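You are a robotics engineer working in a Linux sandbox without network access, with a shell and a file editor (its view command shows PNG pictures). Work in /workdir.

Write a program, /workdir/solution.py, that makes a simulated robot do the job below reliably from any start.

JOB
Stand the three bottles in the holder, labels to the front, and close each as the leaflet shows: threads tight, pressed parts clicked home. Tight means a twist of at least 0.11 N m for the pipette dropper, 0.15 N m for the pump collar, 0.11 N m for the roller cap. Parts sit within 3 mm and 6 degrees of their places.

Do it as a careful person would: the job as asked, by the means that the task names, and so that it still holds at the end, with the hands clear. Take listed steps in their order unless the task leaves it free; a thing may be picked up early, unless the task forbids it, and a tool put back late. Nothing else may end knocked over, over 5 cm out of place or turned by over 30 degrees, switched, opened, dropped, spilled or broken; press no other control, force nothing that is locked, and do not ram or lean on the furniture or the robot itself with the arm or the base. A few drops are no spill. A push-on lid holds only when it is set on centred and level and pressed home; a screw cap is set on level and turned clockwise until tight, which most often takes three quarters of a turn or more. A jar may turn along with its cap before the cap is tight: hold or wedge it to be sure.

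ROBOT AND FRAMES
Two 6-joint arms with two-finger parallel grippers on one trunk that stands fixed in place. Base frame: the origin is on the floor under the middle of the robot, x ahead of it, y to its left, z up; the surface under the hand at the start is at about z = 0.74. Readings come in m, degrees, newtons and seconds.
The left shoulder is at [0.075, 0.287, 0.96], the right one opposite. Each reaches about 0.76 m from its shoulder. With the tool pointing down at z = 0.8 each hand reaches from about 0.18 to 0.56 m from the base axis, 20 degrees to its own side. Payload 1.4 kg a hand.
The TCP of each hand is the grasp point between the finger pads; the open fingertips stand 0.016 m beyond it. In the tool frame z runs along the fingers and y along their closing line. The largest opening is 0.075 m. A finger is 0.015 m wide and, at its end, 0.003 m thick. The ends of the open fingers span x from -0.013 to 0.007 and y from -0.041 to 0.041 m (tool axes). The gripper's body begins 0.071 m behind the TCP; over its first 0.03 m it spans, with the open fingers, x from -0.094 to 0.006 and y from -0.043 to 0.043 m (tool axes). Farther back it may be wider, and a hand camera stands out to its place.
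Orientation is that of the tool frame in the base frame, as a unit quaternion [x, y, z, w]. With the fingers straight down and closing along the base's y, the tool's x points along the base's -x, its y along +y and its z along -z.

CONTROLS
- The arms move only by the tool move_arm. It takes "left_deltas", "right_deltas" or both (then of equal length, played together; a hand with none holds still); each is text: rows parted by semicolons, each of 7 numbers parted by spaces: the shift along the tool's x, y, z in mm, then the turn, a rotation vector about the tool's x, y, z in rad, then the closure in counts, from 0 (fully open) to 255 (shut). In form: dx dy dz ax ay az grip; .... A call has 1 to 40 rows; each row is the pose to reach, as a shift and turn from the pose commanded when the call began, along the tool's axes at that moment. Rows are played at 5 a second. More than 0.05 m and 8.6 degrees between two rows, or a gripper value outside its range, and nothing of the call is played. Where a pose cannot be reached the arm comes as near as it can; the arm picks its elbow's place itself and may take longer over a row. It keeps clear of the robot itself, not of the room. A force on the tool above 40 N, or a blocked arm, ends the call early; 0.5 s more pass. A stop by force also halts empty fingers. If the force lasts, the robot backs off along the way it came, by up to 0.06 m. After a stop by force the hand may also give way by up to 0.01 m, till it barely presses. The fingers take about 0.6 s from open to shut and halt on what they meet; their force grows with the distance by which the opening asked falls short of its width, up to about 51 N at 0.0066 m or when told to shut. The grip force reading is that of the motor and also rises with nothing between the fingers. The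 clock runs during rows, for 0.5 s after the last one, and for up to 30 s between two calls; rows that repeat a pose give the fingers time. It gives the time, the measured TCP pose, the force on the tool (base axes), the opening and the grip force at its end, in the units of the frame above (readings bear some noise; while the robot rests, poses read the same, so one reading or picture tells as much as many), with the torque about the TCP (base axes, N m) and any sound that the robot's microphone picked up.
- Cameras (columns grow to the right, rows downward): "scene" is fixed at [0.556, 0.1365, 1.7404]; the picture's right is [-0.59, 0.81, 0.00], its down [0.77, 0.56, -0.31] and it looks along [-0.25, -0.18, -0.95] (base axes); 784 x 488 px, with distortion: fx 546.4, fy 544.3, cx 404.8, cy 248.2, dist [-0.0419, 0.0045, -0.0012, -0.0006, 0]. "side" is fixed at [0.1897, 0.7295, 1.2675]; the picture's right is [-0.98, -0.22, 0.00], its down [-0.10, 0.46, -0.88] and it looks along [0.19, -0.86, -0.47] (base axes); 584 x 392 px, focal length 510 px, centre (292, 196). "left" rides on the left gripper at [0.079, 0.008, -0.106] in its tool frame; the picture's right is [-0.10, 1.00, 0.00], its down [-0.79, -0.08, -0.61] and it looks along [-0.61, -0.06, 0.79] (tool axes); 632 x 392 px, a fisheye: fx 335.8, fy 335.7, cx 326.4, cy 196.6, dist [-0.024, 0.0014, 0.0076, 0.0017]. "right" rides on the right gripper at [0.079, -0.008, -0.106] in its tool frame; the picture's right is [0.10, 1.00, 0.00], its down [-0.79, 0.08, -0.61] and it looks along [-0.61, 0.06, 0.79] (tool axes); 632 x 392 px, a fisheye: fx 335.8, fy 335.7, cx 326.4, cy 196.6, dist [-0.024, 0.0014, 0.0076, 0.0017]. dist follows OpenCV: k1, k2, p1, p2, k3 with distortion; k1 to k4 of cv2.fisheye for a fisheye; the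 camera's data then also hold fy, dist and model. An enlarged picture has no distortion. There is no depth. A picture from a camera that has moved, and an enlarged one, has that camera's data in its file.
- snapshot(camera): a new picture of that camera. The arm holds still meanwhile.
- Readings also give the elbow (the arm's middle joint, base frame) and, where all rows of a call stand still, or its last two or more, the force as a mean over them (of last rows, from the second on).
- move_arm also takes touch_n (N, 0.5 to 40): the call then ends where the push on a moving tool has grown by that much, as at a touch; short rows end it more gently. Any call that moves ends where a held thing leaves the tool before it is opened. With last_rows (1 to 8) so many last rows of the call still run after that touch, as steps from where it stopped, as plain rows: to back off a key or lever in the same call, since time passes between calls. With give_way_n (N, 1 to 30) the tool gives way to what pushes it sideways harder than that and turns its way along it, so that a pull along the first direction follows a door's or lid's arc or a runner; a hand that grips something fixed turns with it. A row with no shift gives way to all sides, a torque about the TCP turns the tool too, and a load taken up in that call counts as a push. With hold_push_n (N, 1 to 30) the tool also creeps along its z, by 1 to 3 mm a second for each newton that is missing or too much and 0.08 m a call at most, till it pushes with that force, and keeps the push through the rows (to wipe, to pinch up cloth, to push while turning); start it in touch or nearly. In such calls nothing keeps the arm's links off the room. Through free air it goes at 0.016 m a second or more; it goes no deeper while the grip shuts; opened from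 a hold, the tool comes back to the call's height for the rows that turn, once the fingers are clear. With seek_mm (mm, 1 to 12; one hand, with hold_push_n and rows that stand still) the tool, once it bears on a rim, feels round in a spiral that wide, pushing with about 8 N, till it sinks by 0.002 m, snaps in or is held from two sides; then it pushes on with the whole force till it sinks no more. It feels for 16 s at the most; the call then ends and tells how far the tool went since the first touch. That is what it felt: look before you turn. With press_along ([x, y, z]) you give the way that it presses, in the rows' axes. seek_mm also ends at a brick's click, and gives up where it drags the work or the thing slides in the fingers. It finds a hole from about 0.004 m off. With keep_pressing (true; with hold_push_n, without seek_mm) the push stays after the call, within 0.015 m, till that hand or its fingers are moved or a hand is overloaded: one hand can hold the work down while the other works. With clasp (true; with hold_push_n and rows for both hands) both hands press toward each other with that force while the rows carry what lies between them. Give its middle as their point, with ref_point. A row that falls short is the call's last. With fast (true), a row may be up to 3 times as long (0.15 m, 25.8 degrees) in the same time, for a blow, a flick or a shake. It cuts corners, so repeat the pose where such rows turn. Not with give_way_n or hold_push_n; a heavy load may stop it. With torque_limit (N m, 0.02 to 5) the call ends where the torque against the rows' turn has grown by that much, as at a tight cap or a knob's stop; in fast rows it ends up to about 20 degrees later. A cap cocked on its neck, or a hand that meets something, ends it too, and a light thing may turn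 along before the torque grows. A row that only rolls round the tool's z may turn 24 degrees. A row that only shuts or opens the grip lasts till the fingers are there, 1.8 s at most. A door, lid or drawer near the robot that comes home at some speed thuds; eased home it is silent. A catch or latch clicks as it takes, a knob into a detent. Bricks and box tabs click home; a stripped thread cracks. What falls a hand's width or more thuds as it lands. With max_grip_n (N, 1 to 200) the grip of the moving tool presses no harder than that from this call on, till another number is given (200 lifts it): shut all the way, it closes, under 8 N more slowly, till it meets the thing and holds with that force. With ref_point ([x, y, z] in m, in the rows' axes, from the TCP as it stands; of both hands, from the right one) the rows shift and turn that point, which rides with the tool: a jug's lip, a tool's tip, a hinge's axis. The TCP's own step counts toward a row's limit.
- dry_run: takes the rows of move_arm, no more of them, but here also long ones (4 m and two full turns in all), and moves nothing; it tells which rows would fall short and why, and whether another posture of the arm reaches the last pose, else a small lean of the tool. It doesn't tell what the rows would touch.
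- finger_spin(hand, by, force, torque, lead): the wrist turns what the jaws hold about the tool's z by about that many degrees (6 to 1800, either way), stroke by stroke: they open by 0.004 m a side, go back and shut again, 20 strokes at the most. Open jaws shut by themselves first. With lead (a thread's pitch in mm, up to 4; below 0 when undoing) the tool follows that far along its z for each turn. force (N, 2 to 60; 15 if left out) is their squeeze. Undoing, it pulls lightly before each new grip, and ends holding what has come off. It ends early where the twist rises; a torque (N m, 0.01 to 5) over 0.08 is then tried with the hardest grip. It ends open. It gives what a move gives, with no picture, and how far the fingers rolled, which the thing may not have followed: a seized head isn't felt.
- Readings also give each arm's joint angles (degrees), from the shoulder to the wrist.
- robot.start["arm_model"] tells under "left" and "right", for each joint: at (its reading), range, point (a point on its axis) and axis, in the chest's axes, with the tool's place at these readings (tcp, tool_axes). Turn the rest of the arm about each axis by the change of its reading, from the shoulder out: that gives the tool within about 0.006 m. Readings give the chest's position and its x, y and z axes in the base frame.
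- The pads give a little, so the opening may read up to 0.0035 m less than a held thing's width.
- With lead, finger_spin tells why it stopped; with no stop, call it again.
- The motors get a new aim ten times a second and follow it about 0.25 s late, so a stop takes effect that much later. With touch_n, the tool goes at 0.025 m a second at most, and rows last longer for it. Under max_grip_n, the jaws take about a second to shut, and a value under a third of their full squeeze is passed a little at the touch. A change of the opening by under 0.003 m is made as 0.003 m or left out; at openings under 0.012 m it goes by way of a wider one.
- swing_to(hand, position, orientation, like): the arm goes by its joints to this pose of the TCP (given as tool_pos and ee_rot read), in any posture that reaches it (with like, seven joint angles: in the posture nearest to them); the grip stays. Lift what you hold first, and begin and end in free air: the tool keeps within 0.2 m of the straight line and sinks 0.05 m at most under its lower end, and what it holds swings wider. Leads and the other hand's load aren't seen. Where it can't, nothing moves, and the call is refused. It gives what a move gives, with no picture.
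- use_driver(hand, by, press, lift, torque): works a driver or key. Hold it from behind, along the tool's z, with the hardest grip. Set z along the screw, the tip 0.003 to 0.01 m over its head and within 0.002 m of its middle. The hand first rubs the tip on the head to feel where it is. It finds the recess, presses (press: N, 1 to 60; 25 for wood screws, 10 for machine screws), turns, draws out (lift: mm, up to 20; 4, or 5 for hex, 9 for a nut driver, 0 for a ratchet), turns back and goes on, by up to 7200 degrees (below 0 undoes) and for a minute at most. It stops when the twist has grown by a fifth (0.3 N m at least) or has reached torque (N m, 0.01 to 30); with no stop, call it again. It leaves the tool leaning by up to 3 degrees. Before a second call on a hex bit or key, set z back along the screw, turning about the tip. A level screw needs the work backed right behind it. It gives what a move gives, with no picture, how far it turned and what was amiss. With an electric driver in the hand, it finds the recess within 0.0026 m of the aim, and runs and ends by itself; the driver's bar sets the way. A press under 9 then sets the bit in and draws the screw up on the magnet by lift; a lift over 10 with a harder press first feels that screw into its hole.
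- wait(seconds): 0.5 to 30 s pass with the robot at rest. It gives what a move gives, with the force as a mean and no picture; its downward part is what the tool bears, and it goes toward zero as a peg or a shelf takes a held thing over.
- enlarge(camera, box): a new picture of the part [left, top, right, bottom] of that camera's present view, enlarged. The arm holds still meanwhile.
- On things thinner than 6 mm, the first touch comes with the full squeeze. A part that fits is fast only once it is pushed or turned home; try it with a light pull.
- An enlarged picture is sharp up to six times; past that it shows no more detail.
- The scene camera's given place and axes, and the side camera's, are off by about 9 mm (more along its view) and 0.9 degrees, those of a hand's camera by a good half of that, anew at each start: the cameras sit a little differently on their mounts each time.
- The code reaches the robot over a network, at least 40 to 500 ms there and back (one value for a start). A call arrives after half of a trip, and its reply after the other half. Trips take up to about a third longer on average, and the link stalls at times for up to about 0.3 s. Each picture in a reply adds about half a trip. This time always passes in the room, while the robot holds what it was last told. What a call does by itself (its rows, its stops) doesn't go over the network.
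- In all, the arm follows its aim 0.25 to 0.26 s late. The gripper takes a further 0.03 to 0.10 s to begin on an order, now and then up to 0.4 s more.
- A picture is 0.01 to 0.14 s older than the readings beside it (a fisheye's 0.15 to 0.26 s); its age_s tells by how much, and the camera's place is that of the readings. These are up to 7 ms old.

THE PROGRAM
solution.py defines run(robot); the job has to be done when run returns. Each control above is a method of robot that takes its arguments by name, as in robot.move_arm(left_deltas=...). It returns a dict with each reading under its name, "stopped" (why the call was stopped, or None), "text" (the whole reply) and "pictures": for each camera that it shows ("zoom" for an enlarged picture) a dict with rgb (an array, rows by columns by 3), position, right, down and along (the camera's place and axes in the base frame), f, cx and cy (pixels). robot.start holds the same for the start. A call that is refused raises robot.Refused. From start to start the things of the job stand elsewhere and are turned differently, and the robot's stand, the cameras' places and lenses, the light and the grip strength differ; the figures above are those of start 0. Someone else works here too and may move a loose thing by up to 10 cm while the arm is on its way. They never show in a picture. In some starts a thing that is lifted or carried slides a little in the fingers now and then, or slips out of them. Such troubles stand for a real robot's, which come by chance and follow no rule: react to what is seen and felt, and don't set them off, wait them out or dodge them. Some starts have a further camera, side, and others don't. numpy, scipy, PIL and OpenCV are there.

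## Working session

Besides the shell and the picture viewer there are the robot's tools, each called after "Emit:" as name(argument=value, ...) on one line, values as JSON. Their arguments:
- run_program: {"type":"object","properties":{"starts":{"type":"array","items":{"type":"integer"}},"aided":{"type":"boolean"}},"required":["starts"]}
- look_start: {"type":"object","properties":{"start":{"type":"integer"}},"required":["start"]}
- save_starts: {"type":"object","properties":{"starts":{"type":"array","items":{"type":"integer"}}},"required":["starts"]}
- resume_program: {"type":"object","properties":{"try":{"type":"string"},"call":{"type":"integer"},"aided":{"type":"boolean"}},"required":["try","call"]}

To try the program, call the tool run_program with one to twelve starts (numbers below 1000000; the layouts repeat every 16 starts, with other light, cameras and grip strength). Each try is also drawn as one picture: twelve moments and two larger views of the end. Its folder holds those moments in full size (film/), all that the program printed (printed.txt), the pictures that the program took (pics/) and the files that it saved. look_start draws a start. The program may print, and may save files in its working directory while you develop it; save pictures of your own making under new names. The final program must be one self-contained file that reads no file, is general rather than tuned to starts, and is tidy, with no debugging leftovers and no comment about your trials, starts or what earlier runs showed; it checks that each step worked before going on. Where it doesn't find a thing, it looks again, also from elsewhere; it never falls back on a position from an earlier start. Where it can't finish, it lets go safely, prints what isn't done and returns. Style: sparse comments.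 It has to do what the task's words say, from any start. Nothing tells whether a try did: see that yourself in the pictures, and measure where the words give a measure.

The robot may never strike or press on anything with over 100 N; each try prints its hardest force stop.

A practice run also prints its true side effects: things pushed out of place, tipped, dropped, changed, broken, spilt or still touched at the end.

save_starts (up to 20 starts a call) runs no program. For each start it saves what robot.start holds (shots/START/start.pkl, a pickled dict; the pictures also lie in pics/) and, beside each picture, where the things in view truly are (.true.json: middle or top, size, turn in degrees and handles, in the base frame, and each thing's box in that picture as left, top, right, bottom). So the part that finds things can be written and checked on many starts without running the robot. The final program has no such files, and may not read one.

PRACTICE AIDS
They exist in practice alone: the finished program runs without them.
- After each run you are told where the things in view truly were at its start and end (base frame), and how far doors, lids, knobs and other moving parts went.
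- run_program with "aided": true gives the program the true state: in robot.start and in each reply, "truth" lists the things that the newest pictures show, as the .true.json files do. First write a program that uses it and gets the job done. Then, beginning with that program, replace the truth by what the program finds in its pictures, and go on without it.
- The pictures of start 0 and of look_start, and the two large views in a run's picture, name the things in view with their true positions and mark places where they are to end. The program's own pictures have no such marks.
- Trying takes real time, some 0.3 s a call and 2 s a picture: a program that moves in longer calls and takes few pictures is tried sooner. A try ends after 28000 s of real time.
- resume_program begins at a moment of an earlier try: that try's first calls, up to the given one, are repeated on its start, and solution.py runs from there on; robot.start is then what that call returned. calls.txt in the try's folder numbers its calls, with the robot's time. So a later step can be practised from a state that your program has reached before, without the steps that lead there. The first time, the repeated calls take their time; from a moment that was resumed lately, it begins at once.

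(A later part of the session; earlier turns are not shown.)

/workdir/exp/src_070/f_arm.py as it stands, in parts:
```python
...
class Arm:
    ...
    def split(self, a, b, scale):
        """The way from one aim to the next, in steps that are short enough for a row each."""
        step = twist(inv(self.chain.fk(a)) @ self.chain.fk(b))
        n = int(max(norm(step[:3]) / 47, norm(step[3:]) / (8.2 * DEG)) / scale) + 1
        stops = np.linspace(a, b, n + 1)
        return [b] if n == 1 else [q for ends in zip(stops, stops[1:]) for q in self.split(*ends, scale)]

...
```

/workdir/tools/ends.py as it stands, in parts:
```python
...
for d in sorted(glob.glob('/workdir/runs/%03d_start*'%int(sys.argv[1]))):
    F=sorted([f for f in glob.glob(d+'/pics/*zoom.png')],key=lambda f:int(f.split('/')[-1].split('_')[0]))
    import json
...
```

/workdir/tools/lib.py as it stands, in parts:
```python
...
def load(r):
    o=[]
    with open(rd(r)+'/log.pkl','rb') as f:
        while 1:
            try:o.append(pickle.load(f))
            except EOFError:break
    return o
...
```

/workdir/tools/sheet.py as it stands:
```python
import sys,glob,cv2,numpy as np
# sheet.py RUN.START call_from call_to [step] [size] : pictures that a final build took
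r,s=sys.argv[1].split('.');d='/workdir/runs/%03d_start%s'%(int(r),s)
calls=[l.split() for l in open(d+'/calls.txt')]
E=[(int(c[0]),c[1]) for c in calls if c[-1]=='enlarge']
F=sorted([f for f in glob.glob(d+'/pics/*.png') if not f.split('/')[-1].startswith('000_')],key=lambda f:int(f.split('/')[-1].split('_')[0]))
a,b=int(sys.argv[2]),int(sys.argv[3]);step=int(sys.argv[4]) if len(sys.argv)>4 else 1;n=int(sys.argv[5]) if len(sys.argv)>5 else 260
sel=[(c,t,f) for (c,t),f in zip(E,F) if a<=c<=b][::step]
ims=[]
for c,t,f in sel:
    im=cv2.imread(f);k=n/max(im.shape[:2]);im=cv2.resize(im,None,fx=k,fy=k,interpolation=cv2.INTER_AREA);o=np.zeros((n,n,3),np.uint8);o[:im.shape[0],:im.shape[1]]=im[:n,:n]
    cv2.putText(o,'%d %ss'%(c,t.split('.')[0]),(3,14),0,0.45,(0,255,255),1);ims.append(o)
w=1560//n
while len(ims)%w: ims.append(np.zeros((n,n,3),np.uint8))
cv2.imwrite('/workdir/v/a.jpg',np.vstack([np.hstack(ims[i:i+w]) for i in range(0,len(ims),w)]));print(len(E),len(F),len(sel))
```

View /workdir/v/a.jpg

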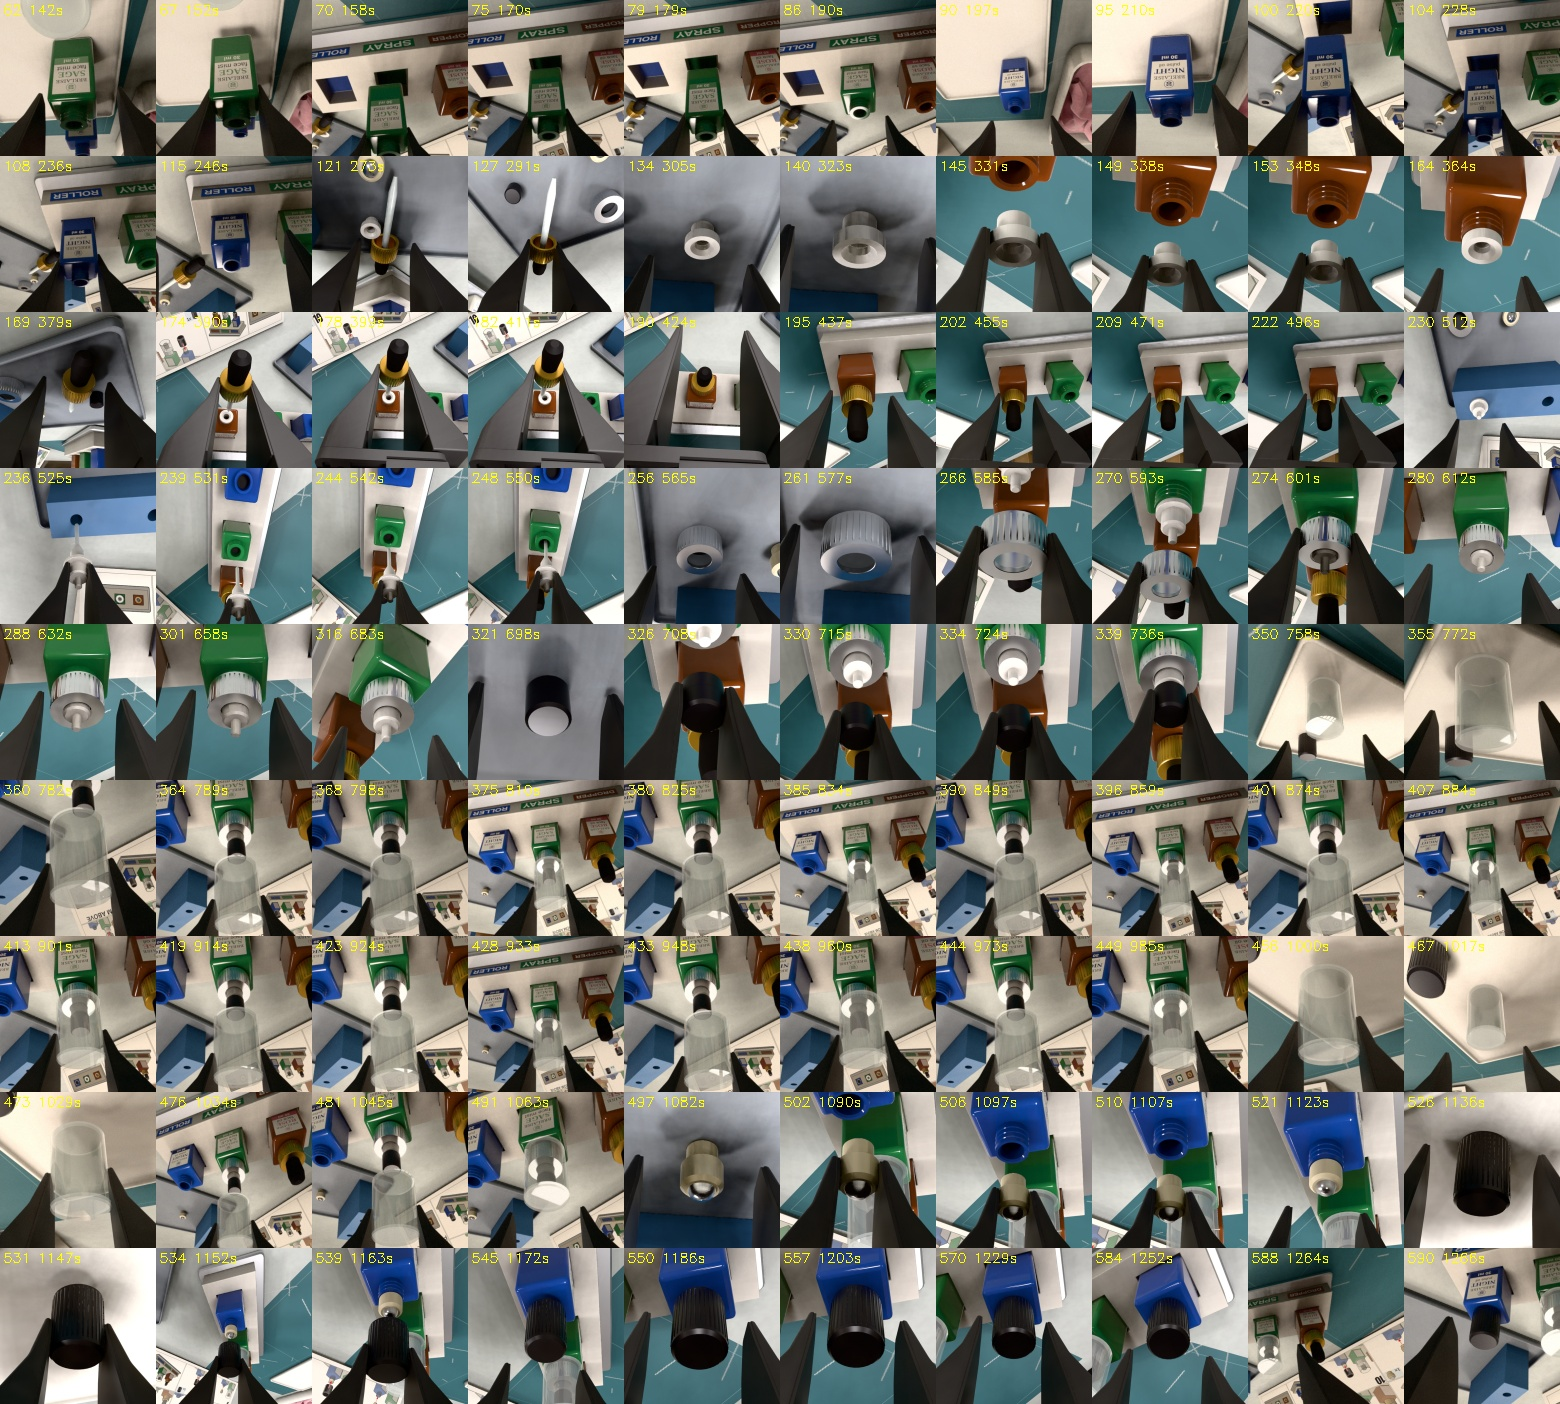

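```bash
cd /workdir && sed -n 160,200p src/f_arm.py; grep -n wait runs/070_start1071/calls.txt | tr '\n' ';'; echo; grep -n wait runs/071_start731008/calls.txt;  grep -n wait runs/071_start240015/calls.txt | tr '\n' ';'; echo; grep -n wait runs/071_start731011/calls.txt | tr '\n' ';'
```

```text
        n = int(max(norm(x[:3]) / step, norm(x[3:]) / (6 * DEG))) + 1
        return [self.reach(between(A, T, (i + 1) / n)) for i in range(n)]

    def picture(self, point, span):
        """An enlarged picture that is about span wide at the point."""
        x, y, z = apply(inv(self.camera.pose()), point)
        size = np.array(self.lens["rgb"].shape[1::-1])
        angle = np.arctan2(np.hypot(x, y), z)
        bent = angle * (1 + np.polyval([*self.lens["dist"][::-1], 0], angle ** 2))
        middle = self.lens["f"] * bent * unit([x, y]) + [self.lens["cx"], self.lens["cy"]]
        share = np.clip(2 * self.lens["f"] * np.arctan(span / 2 / norm([x, y, z])) / size[0], 1 / 6, 0.75)
        half = size * share / 2
        middle = np.clip(middle, [half[0], 8], size - [half[0], 8])
        half[1] = min(half[1], middle[1], size[1] - middle[1])
        box = [int(v) for v in (*(middle - half), *(middle + half))]
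        for _ in range(2):
            picture = self.cell.call("enlarge", camera=self.side, box=box)["pictures"]["zoom"]
            if norm((camera_pose(picture) - self.chain.fk(self.q) @ self.mount)[:3, 3]) < 2.2:
                break
            dbg('  STILL MOVING', (camera_pose(picture) - self.chain.fk(self.q) @ self.mount)[:3, 3])  #D
            self.cell.call("wait", seconds=0.5)
        return as_view(picture)
170:170 371.9 s wait;173:173 375.5 s wait;176:176 379.1 s wait;198:198 436.3 s wait;205:205 447.0 s wait;210:210 453.6 s wait;251:251 547.7 s wait;260:260 564.3 s wait;489:489 1009.0 s wait;497:497 1019.0 s wait;
450:450 987.6 s wait
150:150 307.9 s wait;171:171 352.0 s wait;219:219 457.4 s wait;325:325 688.1 s wait;
44:44 84.4 s wait;180:180 349.5 s wait;242:242 465.7 s wait;348:348 683.6 s wait;
```

```bash
cd /workdir && for s in 71.240015 71.240012 70.1067 70.1071 70.1060; do python3 tools/sheet.py $s 20 900 2 130 && cp v/a.jpg v/s_${s#*.}.jpg; done
```

```text
259 259 125
218 218 105
211 211 100
227 227 109
201 201 95
```

View /workdir/v/s_240015.jpg

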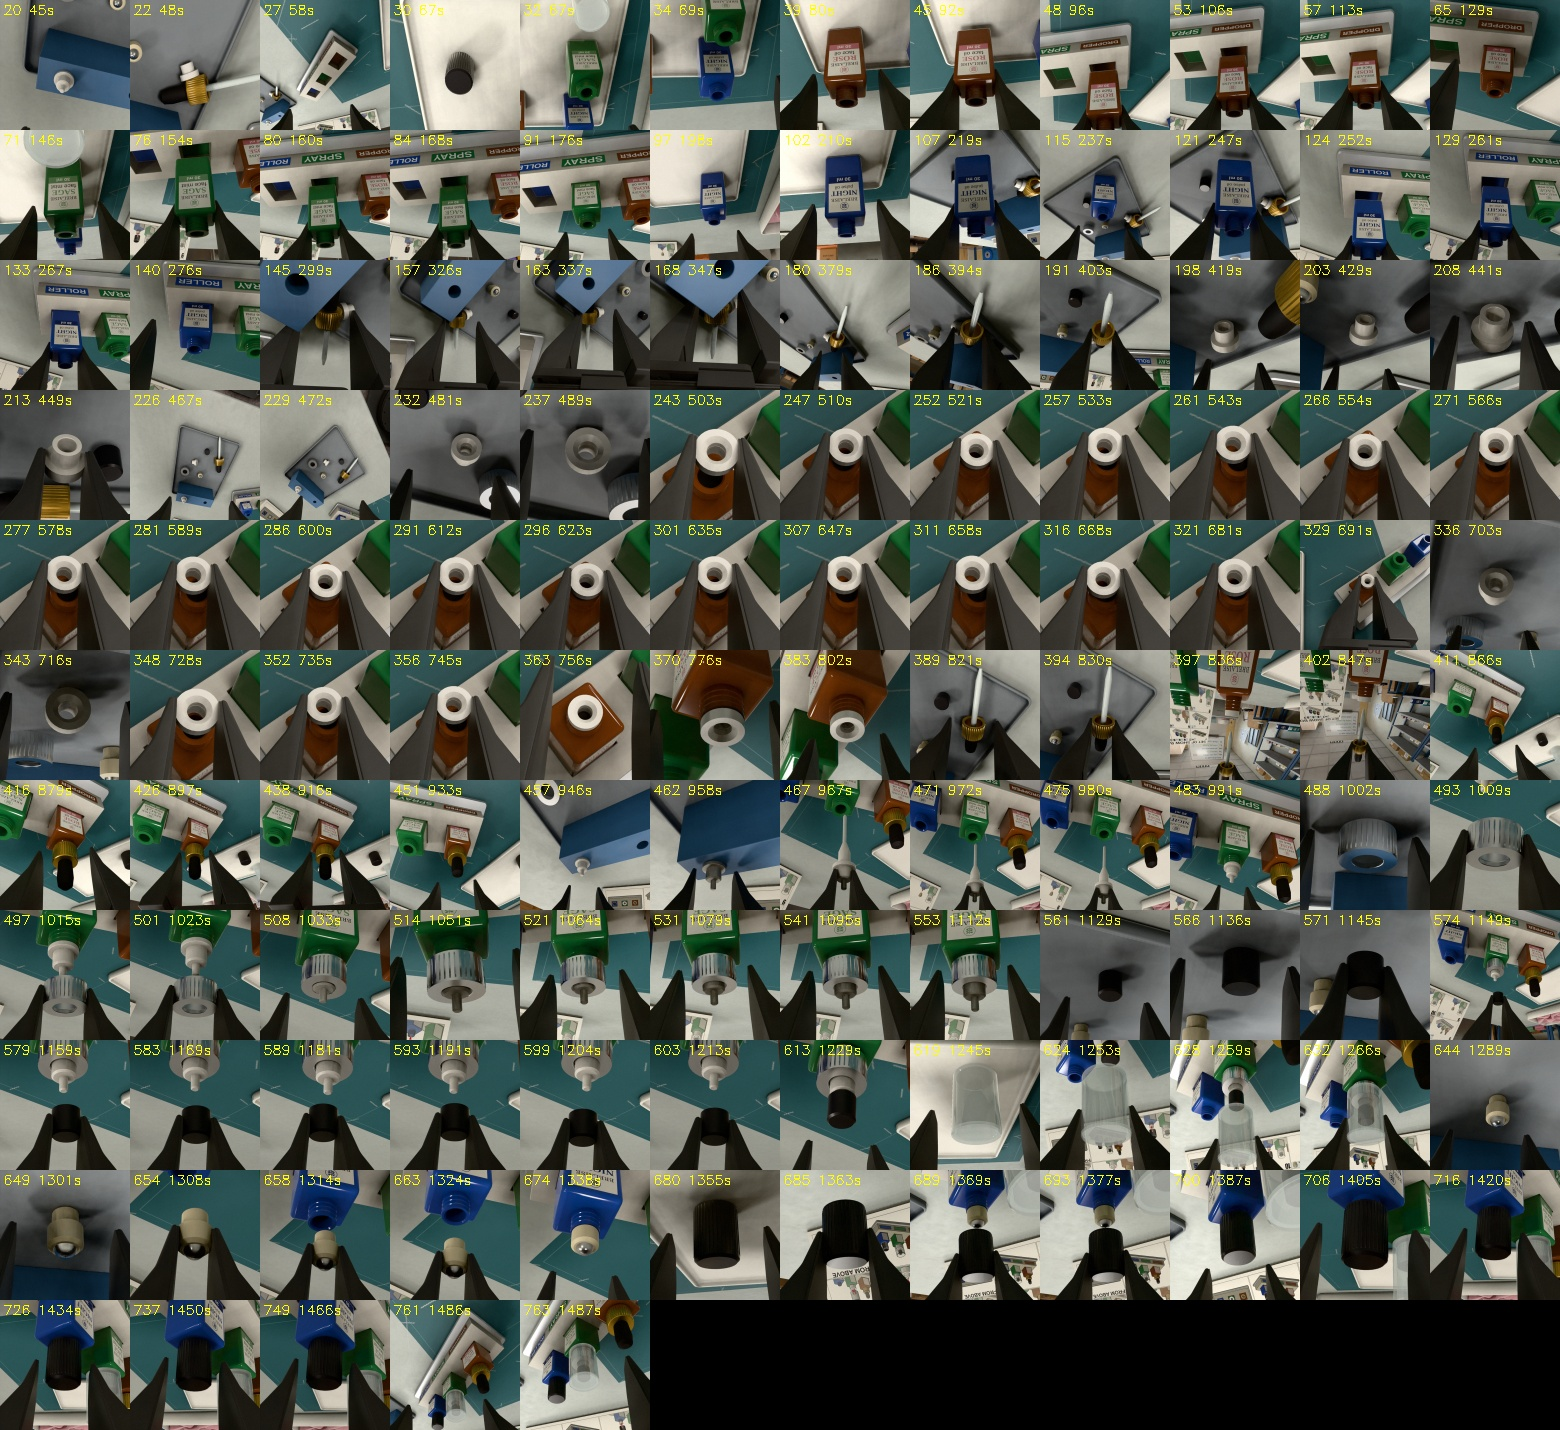

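View /workdir/v/s_240012.jpg

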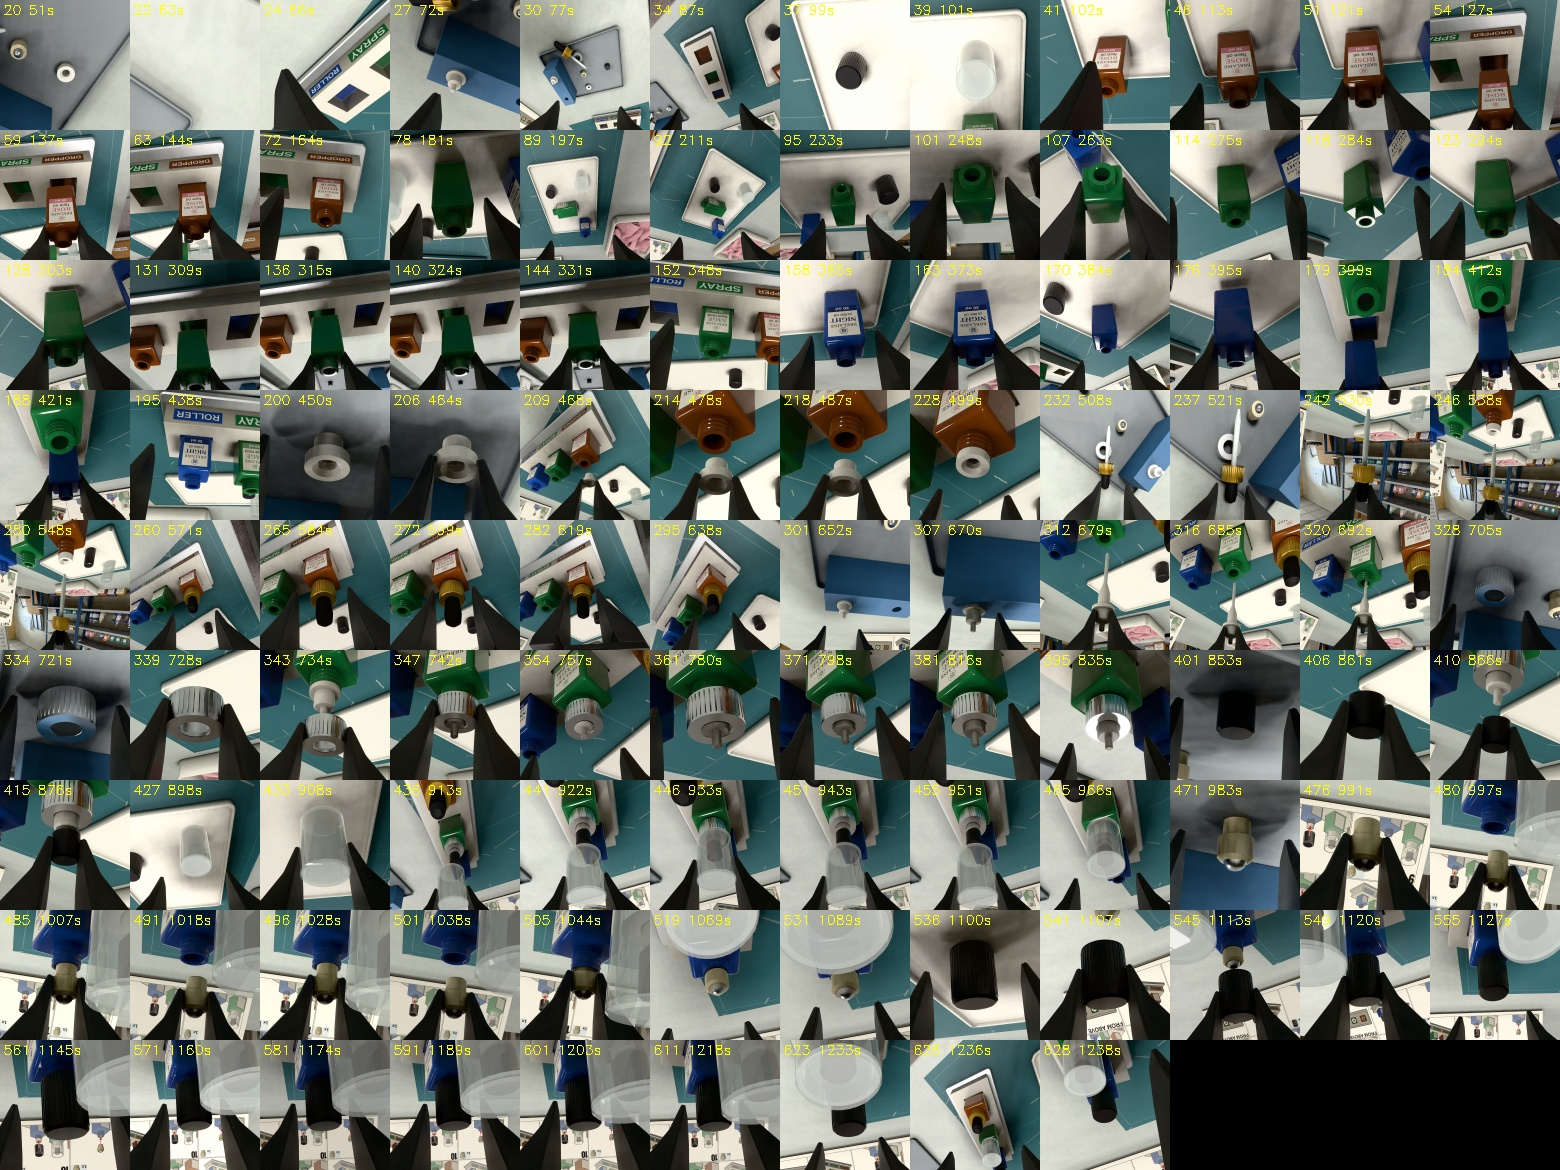

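View /workdir/v/s_1067.jpg

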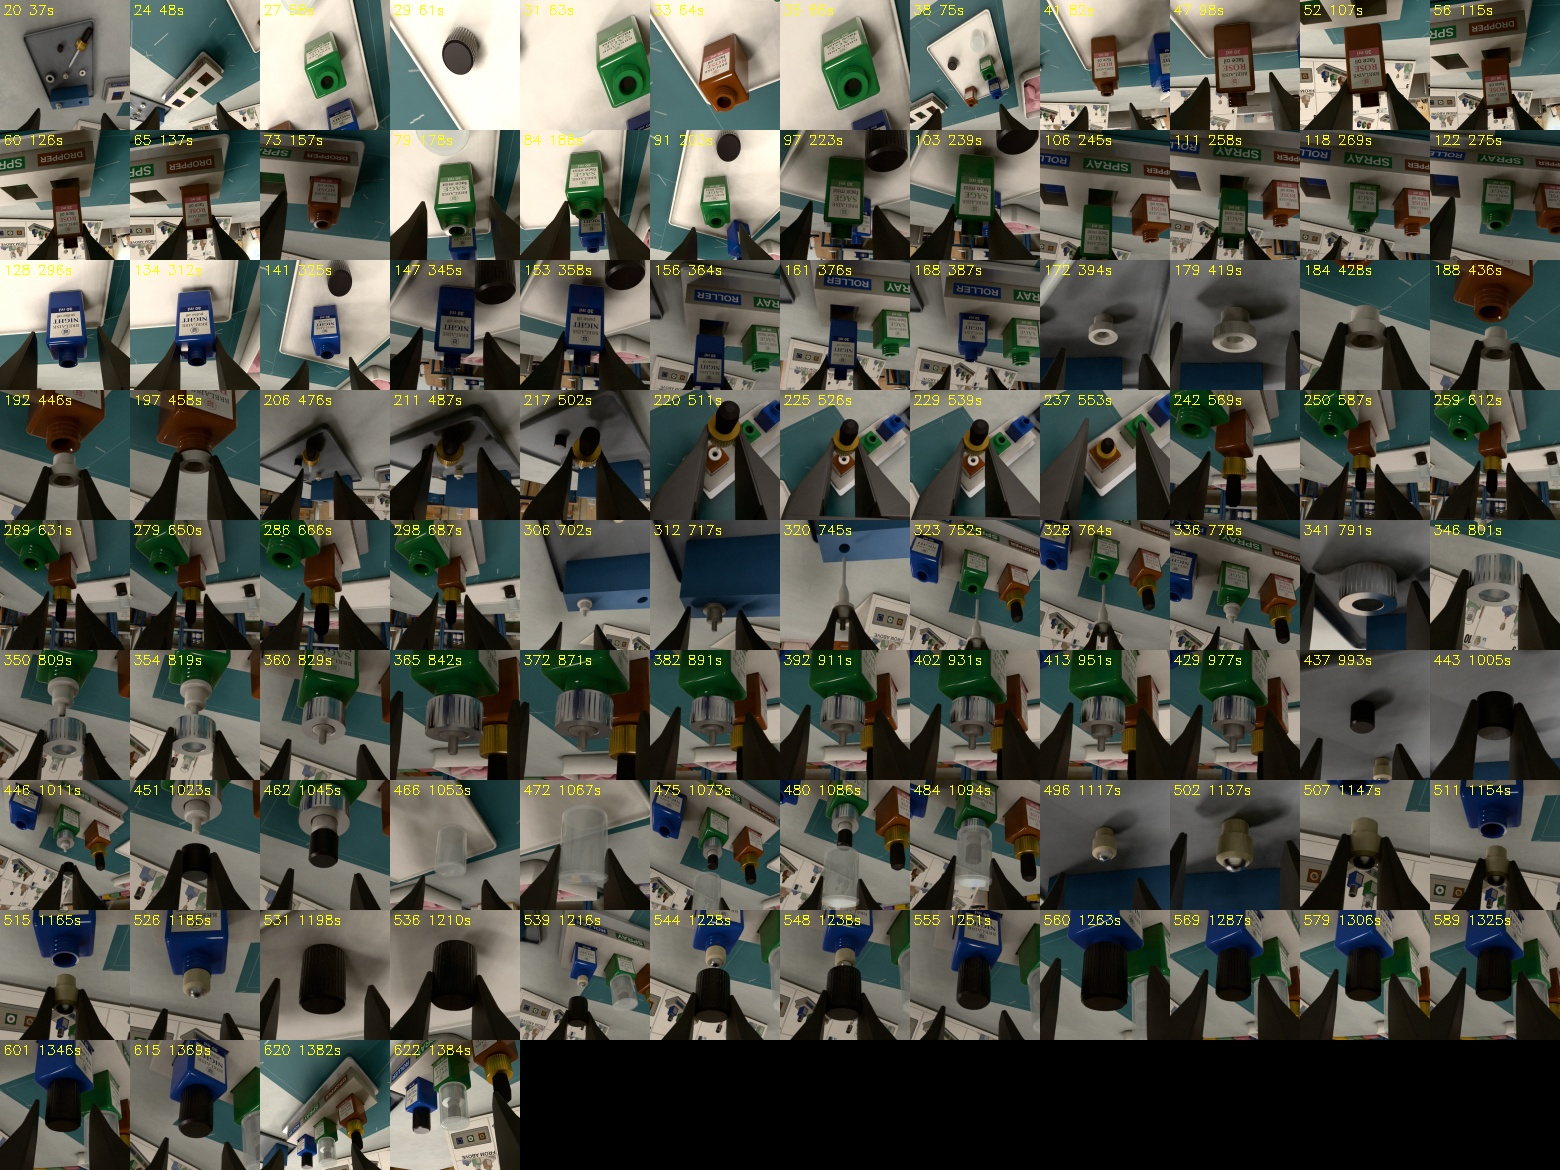

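```bash
cd /workdir && cat > /tmp/drops.py <<'EOF'
import glob,json,numpy as np,cv2
rows=[]
for d in sorted(glob.glob('runs/070_start*')+glob.glob('runs/071_start*')):
    calls=[l.split() for l in open(d+'/calls.txt')]
    E=[int(c[0]) for c in calls if c[-1]=='enlarge']
    F=sorted(glob.glob(d+'/pics/*zoom.json'),key=lambda f:int(f.split('/')[-1].split('_')[0]))
    wide=[]
    for c,f in zip(E,F):
        j=json.load(open(f)); dist=(j['position'][2]-0.76)/max(-j['along'][2],0.2)
        span=632/j['f']*dist*1000
        if 55<c<len(calls)-25 and span>290 and j['along'][2]<-0.7: wide.append((c,int(span),f))
    W=[int(c[0]) for c in calls if c[-1]=='wait' and not (calls[int(c[0])-2][-1]=='enlarge' and calls[int(c[0])][-1]=='enlarge')]
    print(d.split('start')[1],'wide',[w[:2] for w in wide],'recover',W)
EOF
python3 /tmp/drops.py
```

```text
1060 wide [(217, 290), (219, 291)] recover []
1061 wide [(229, 311), (231, 312), (233, 314), (235, 315), (237, 302), (244, 379), (252, 298), (257, 292), (265, 294), (273, 292), (282, 306)] recover []
1062 wide [(208, 385), (242, 313), (255, 316), (258, 302), (260, 302), (343, 349)] recover []
1063 wide [(251, 380), (259, 314), (266, 307), (271, 309), (276, 306)] recover []
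1064 wide [(208, 375), (218, 299), (225, 300), (233, 297), (241, 296)] recover []
1065 wide [(288, 334)] recover []
1066 wide [] recover [40]
1067 wide [(219, 300), (223, 310), (225, 312), (227, 311), (229, 313), (231, 306)] recover []
1068 wide [(262, 327)] recover []
1069 wide [(178, 397), (188, 318), (193, 313), (201, 312), (217, 321)] recover []
1070 wide [] recover [372]
1071 wide [(324, 295), (326, 294)] recover [170, 173, 176, 198, 251, 489]
240012 wide [(295, 329)] recover [83]
240013 wide [(178, 393), (186, 332), (193, 324), (198, 320), (206, 321), (215, 335)] recover [432]
240014 wide [(91, 291)] recover [400]
240015 wide [] recover [150, 171, 219, 325]
52000 wide [(177, 372), (221, 300), (232, 313), (235, 303)] recover []
52001 wide [] recover []
52002 wide [(233, 315)] recover []
52003 wide [] recover []
731008 wide [(174, 297), (178, 315), (180, 314), (182, 313), (184, 309), (209, 333), (228, 335), (238, 291), (239, 351), (248, 306), (327, 387)] recover [450]
731009 wide [(434, 559)] recover [427]
731010 wide [(276, 321)] recover []
731011 wide [(170, 297)] recover []
```

```bash
cd /workdir && cat > /tmp/rec.py <<'EOF'
import glob,cv2,numpy as np
rows=[];n=130
for s,c0 in [('070_start1066',40),('070_start1070',372),('070_start1071',173),('070_start1071',198),('070_start1071',251),('070_start1071',489),('071_start240013',432),('071_start240014',400),('071_start731009',427),('071_start240015',150),('071_start240015',219)]:
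    d='runs/'+s
    calls=[l.split() for l in open(d+'/calls.txt')]
    E=[int(c[0]) for c in calls if c[-1]=='enlarge']
    F=sorted(glob.glob(d+'/pics/*zoom.png'),key=lambda f:int(f.split('/')[-1].split('_')[0]))
    i=np.searchsorted(E,c0);row=[]
    for k in range(i-5,i+7):
        im=cv2.imread(F[k]);q=n/max(im.shape[:2]);im=cv2.resize(im,None,fx=q,fy=q,interpolation=cv2.INTER_AREA);o=np.zeros((n,n,3),np.uint8);o[:im.shape[0],:im.shape[1]]=im[:n,:n]
        cv2.putText(o,'%s %d'%(s.split('start')[1],E[k]),(3,14),0,0.42,(0,0,255) if k>=i else (0,255,255),1);row.append(o)
    rows.append(np.hstack(row))
cv2.imwrite('v/a.jpg',np.vstack(rows))
EOF
python3 /tmp/rec.py
```

```text
(no output)
```

View /workdir/v/a.jpg

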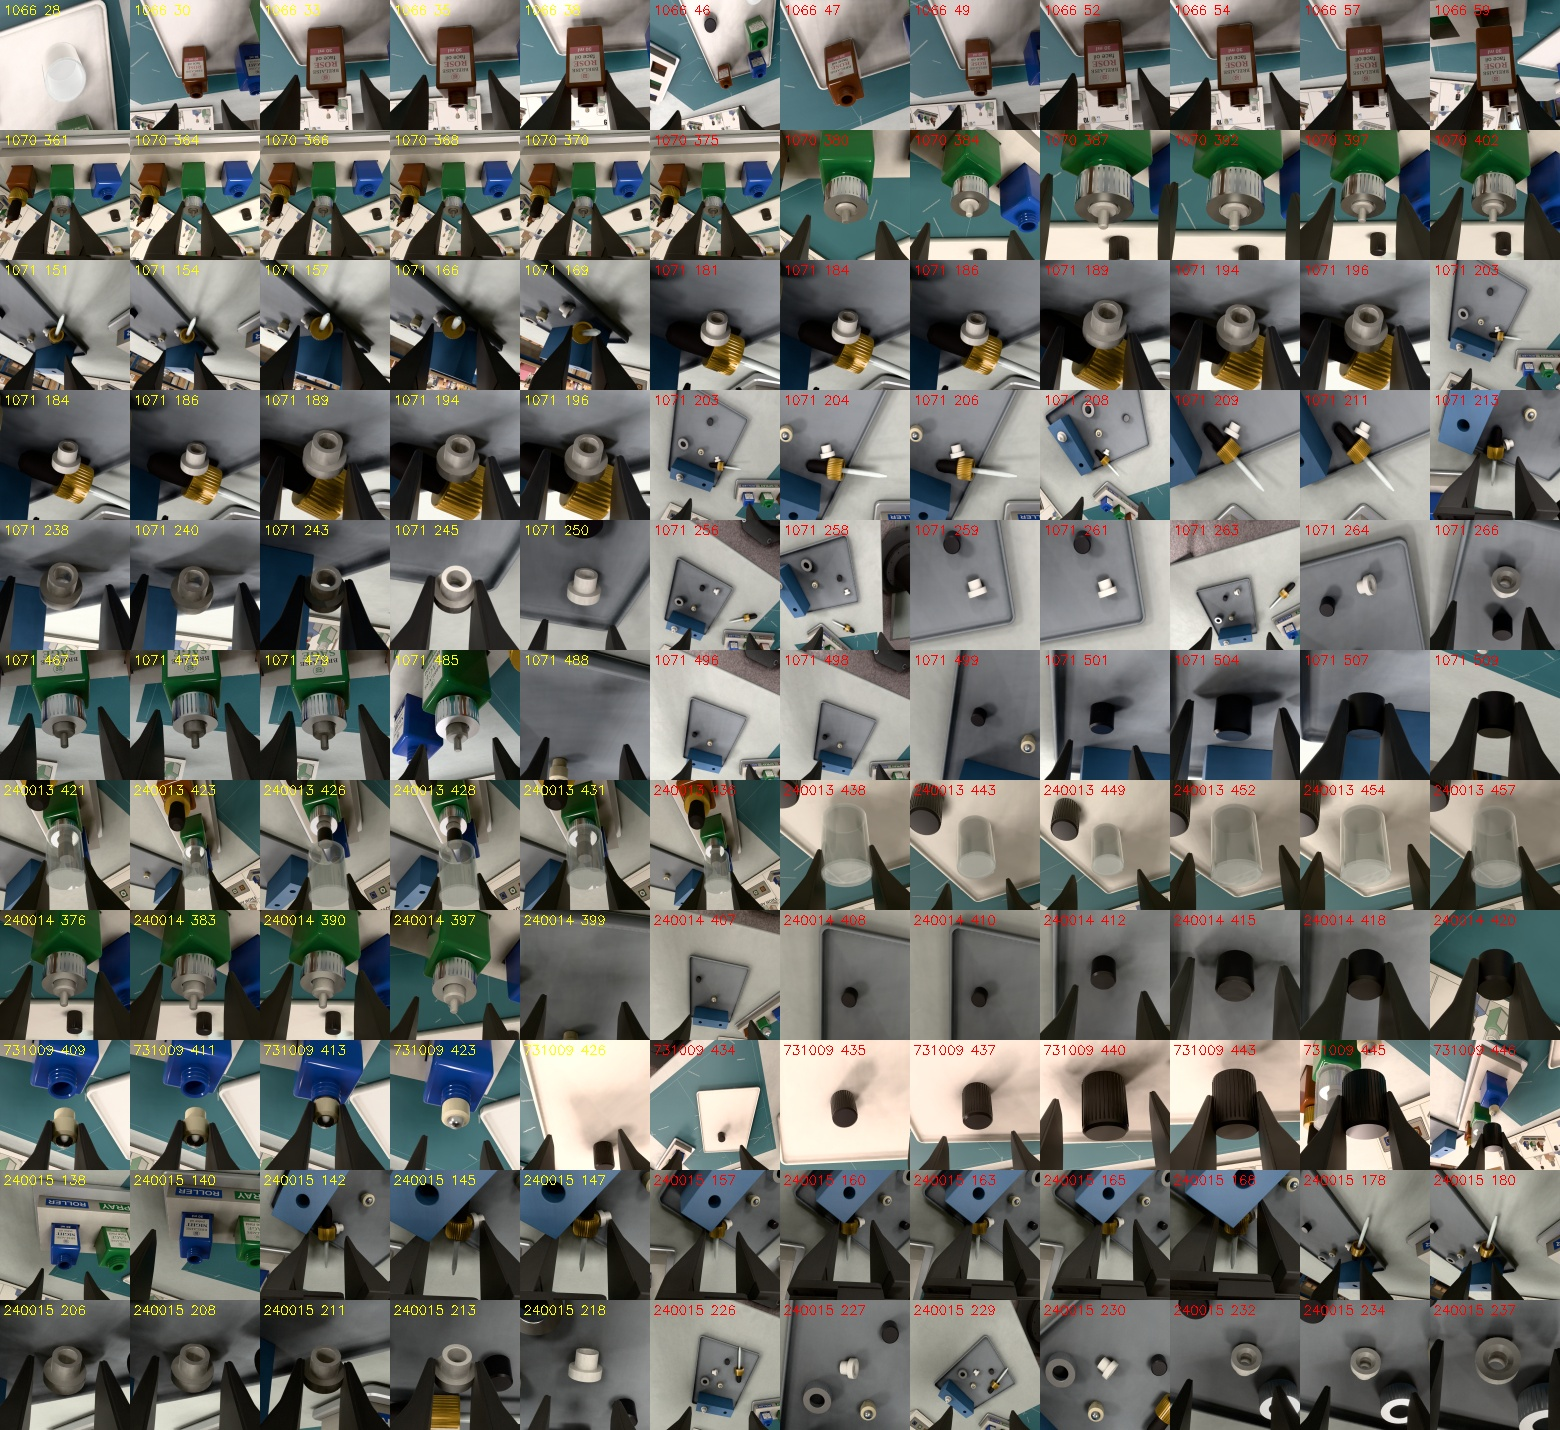

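```bash
cd /workdir && cmp solution.py runs/070_start1060/solution.py && cmp solution.py runs/071_start240015/solution.py && echo "same file as in the 24 tries"; python3 -m py_compile solution.py && echo compiles; grep -nE "^(import|from) " solution.py; echo "--- file access / debugging:"; grep -nE "open\(|pickle|imwrite|np\.load|np\.save|truth|dbg|MARK|#D" solution.py; echo "--- prints:"; grep -n "print(" solution.py; echo "--- comments on trials:"; grep -niE '(#|""").*\b(trial|earlier run|start [0-9]|layout|practice|debug|todo)' solution.py; echo "--- longest line: $(awk '{print length}' solution.py | sort -n | tail -1)"
```

```text
same file as in the 24 tries
compiles
2:from contextlib import suppress
3:from copy import copy
4:from itertools import product
6:import cv2
7:import numpy as np
8:from scipy import ndimage
9:from scipy.linalg import block_diag
10:from scipy.spatial import cKDTree
11:from scipy.spatial.transform import Rotation
--- file access / debugging:
--- prints:
2516:            print("Not done: the %s (%s)." % (name, troubles.get(name, "it didn't get home")))
--- comments on trials:
--- longest line: 131
```

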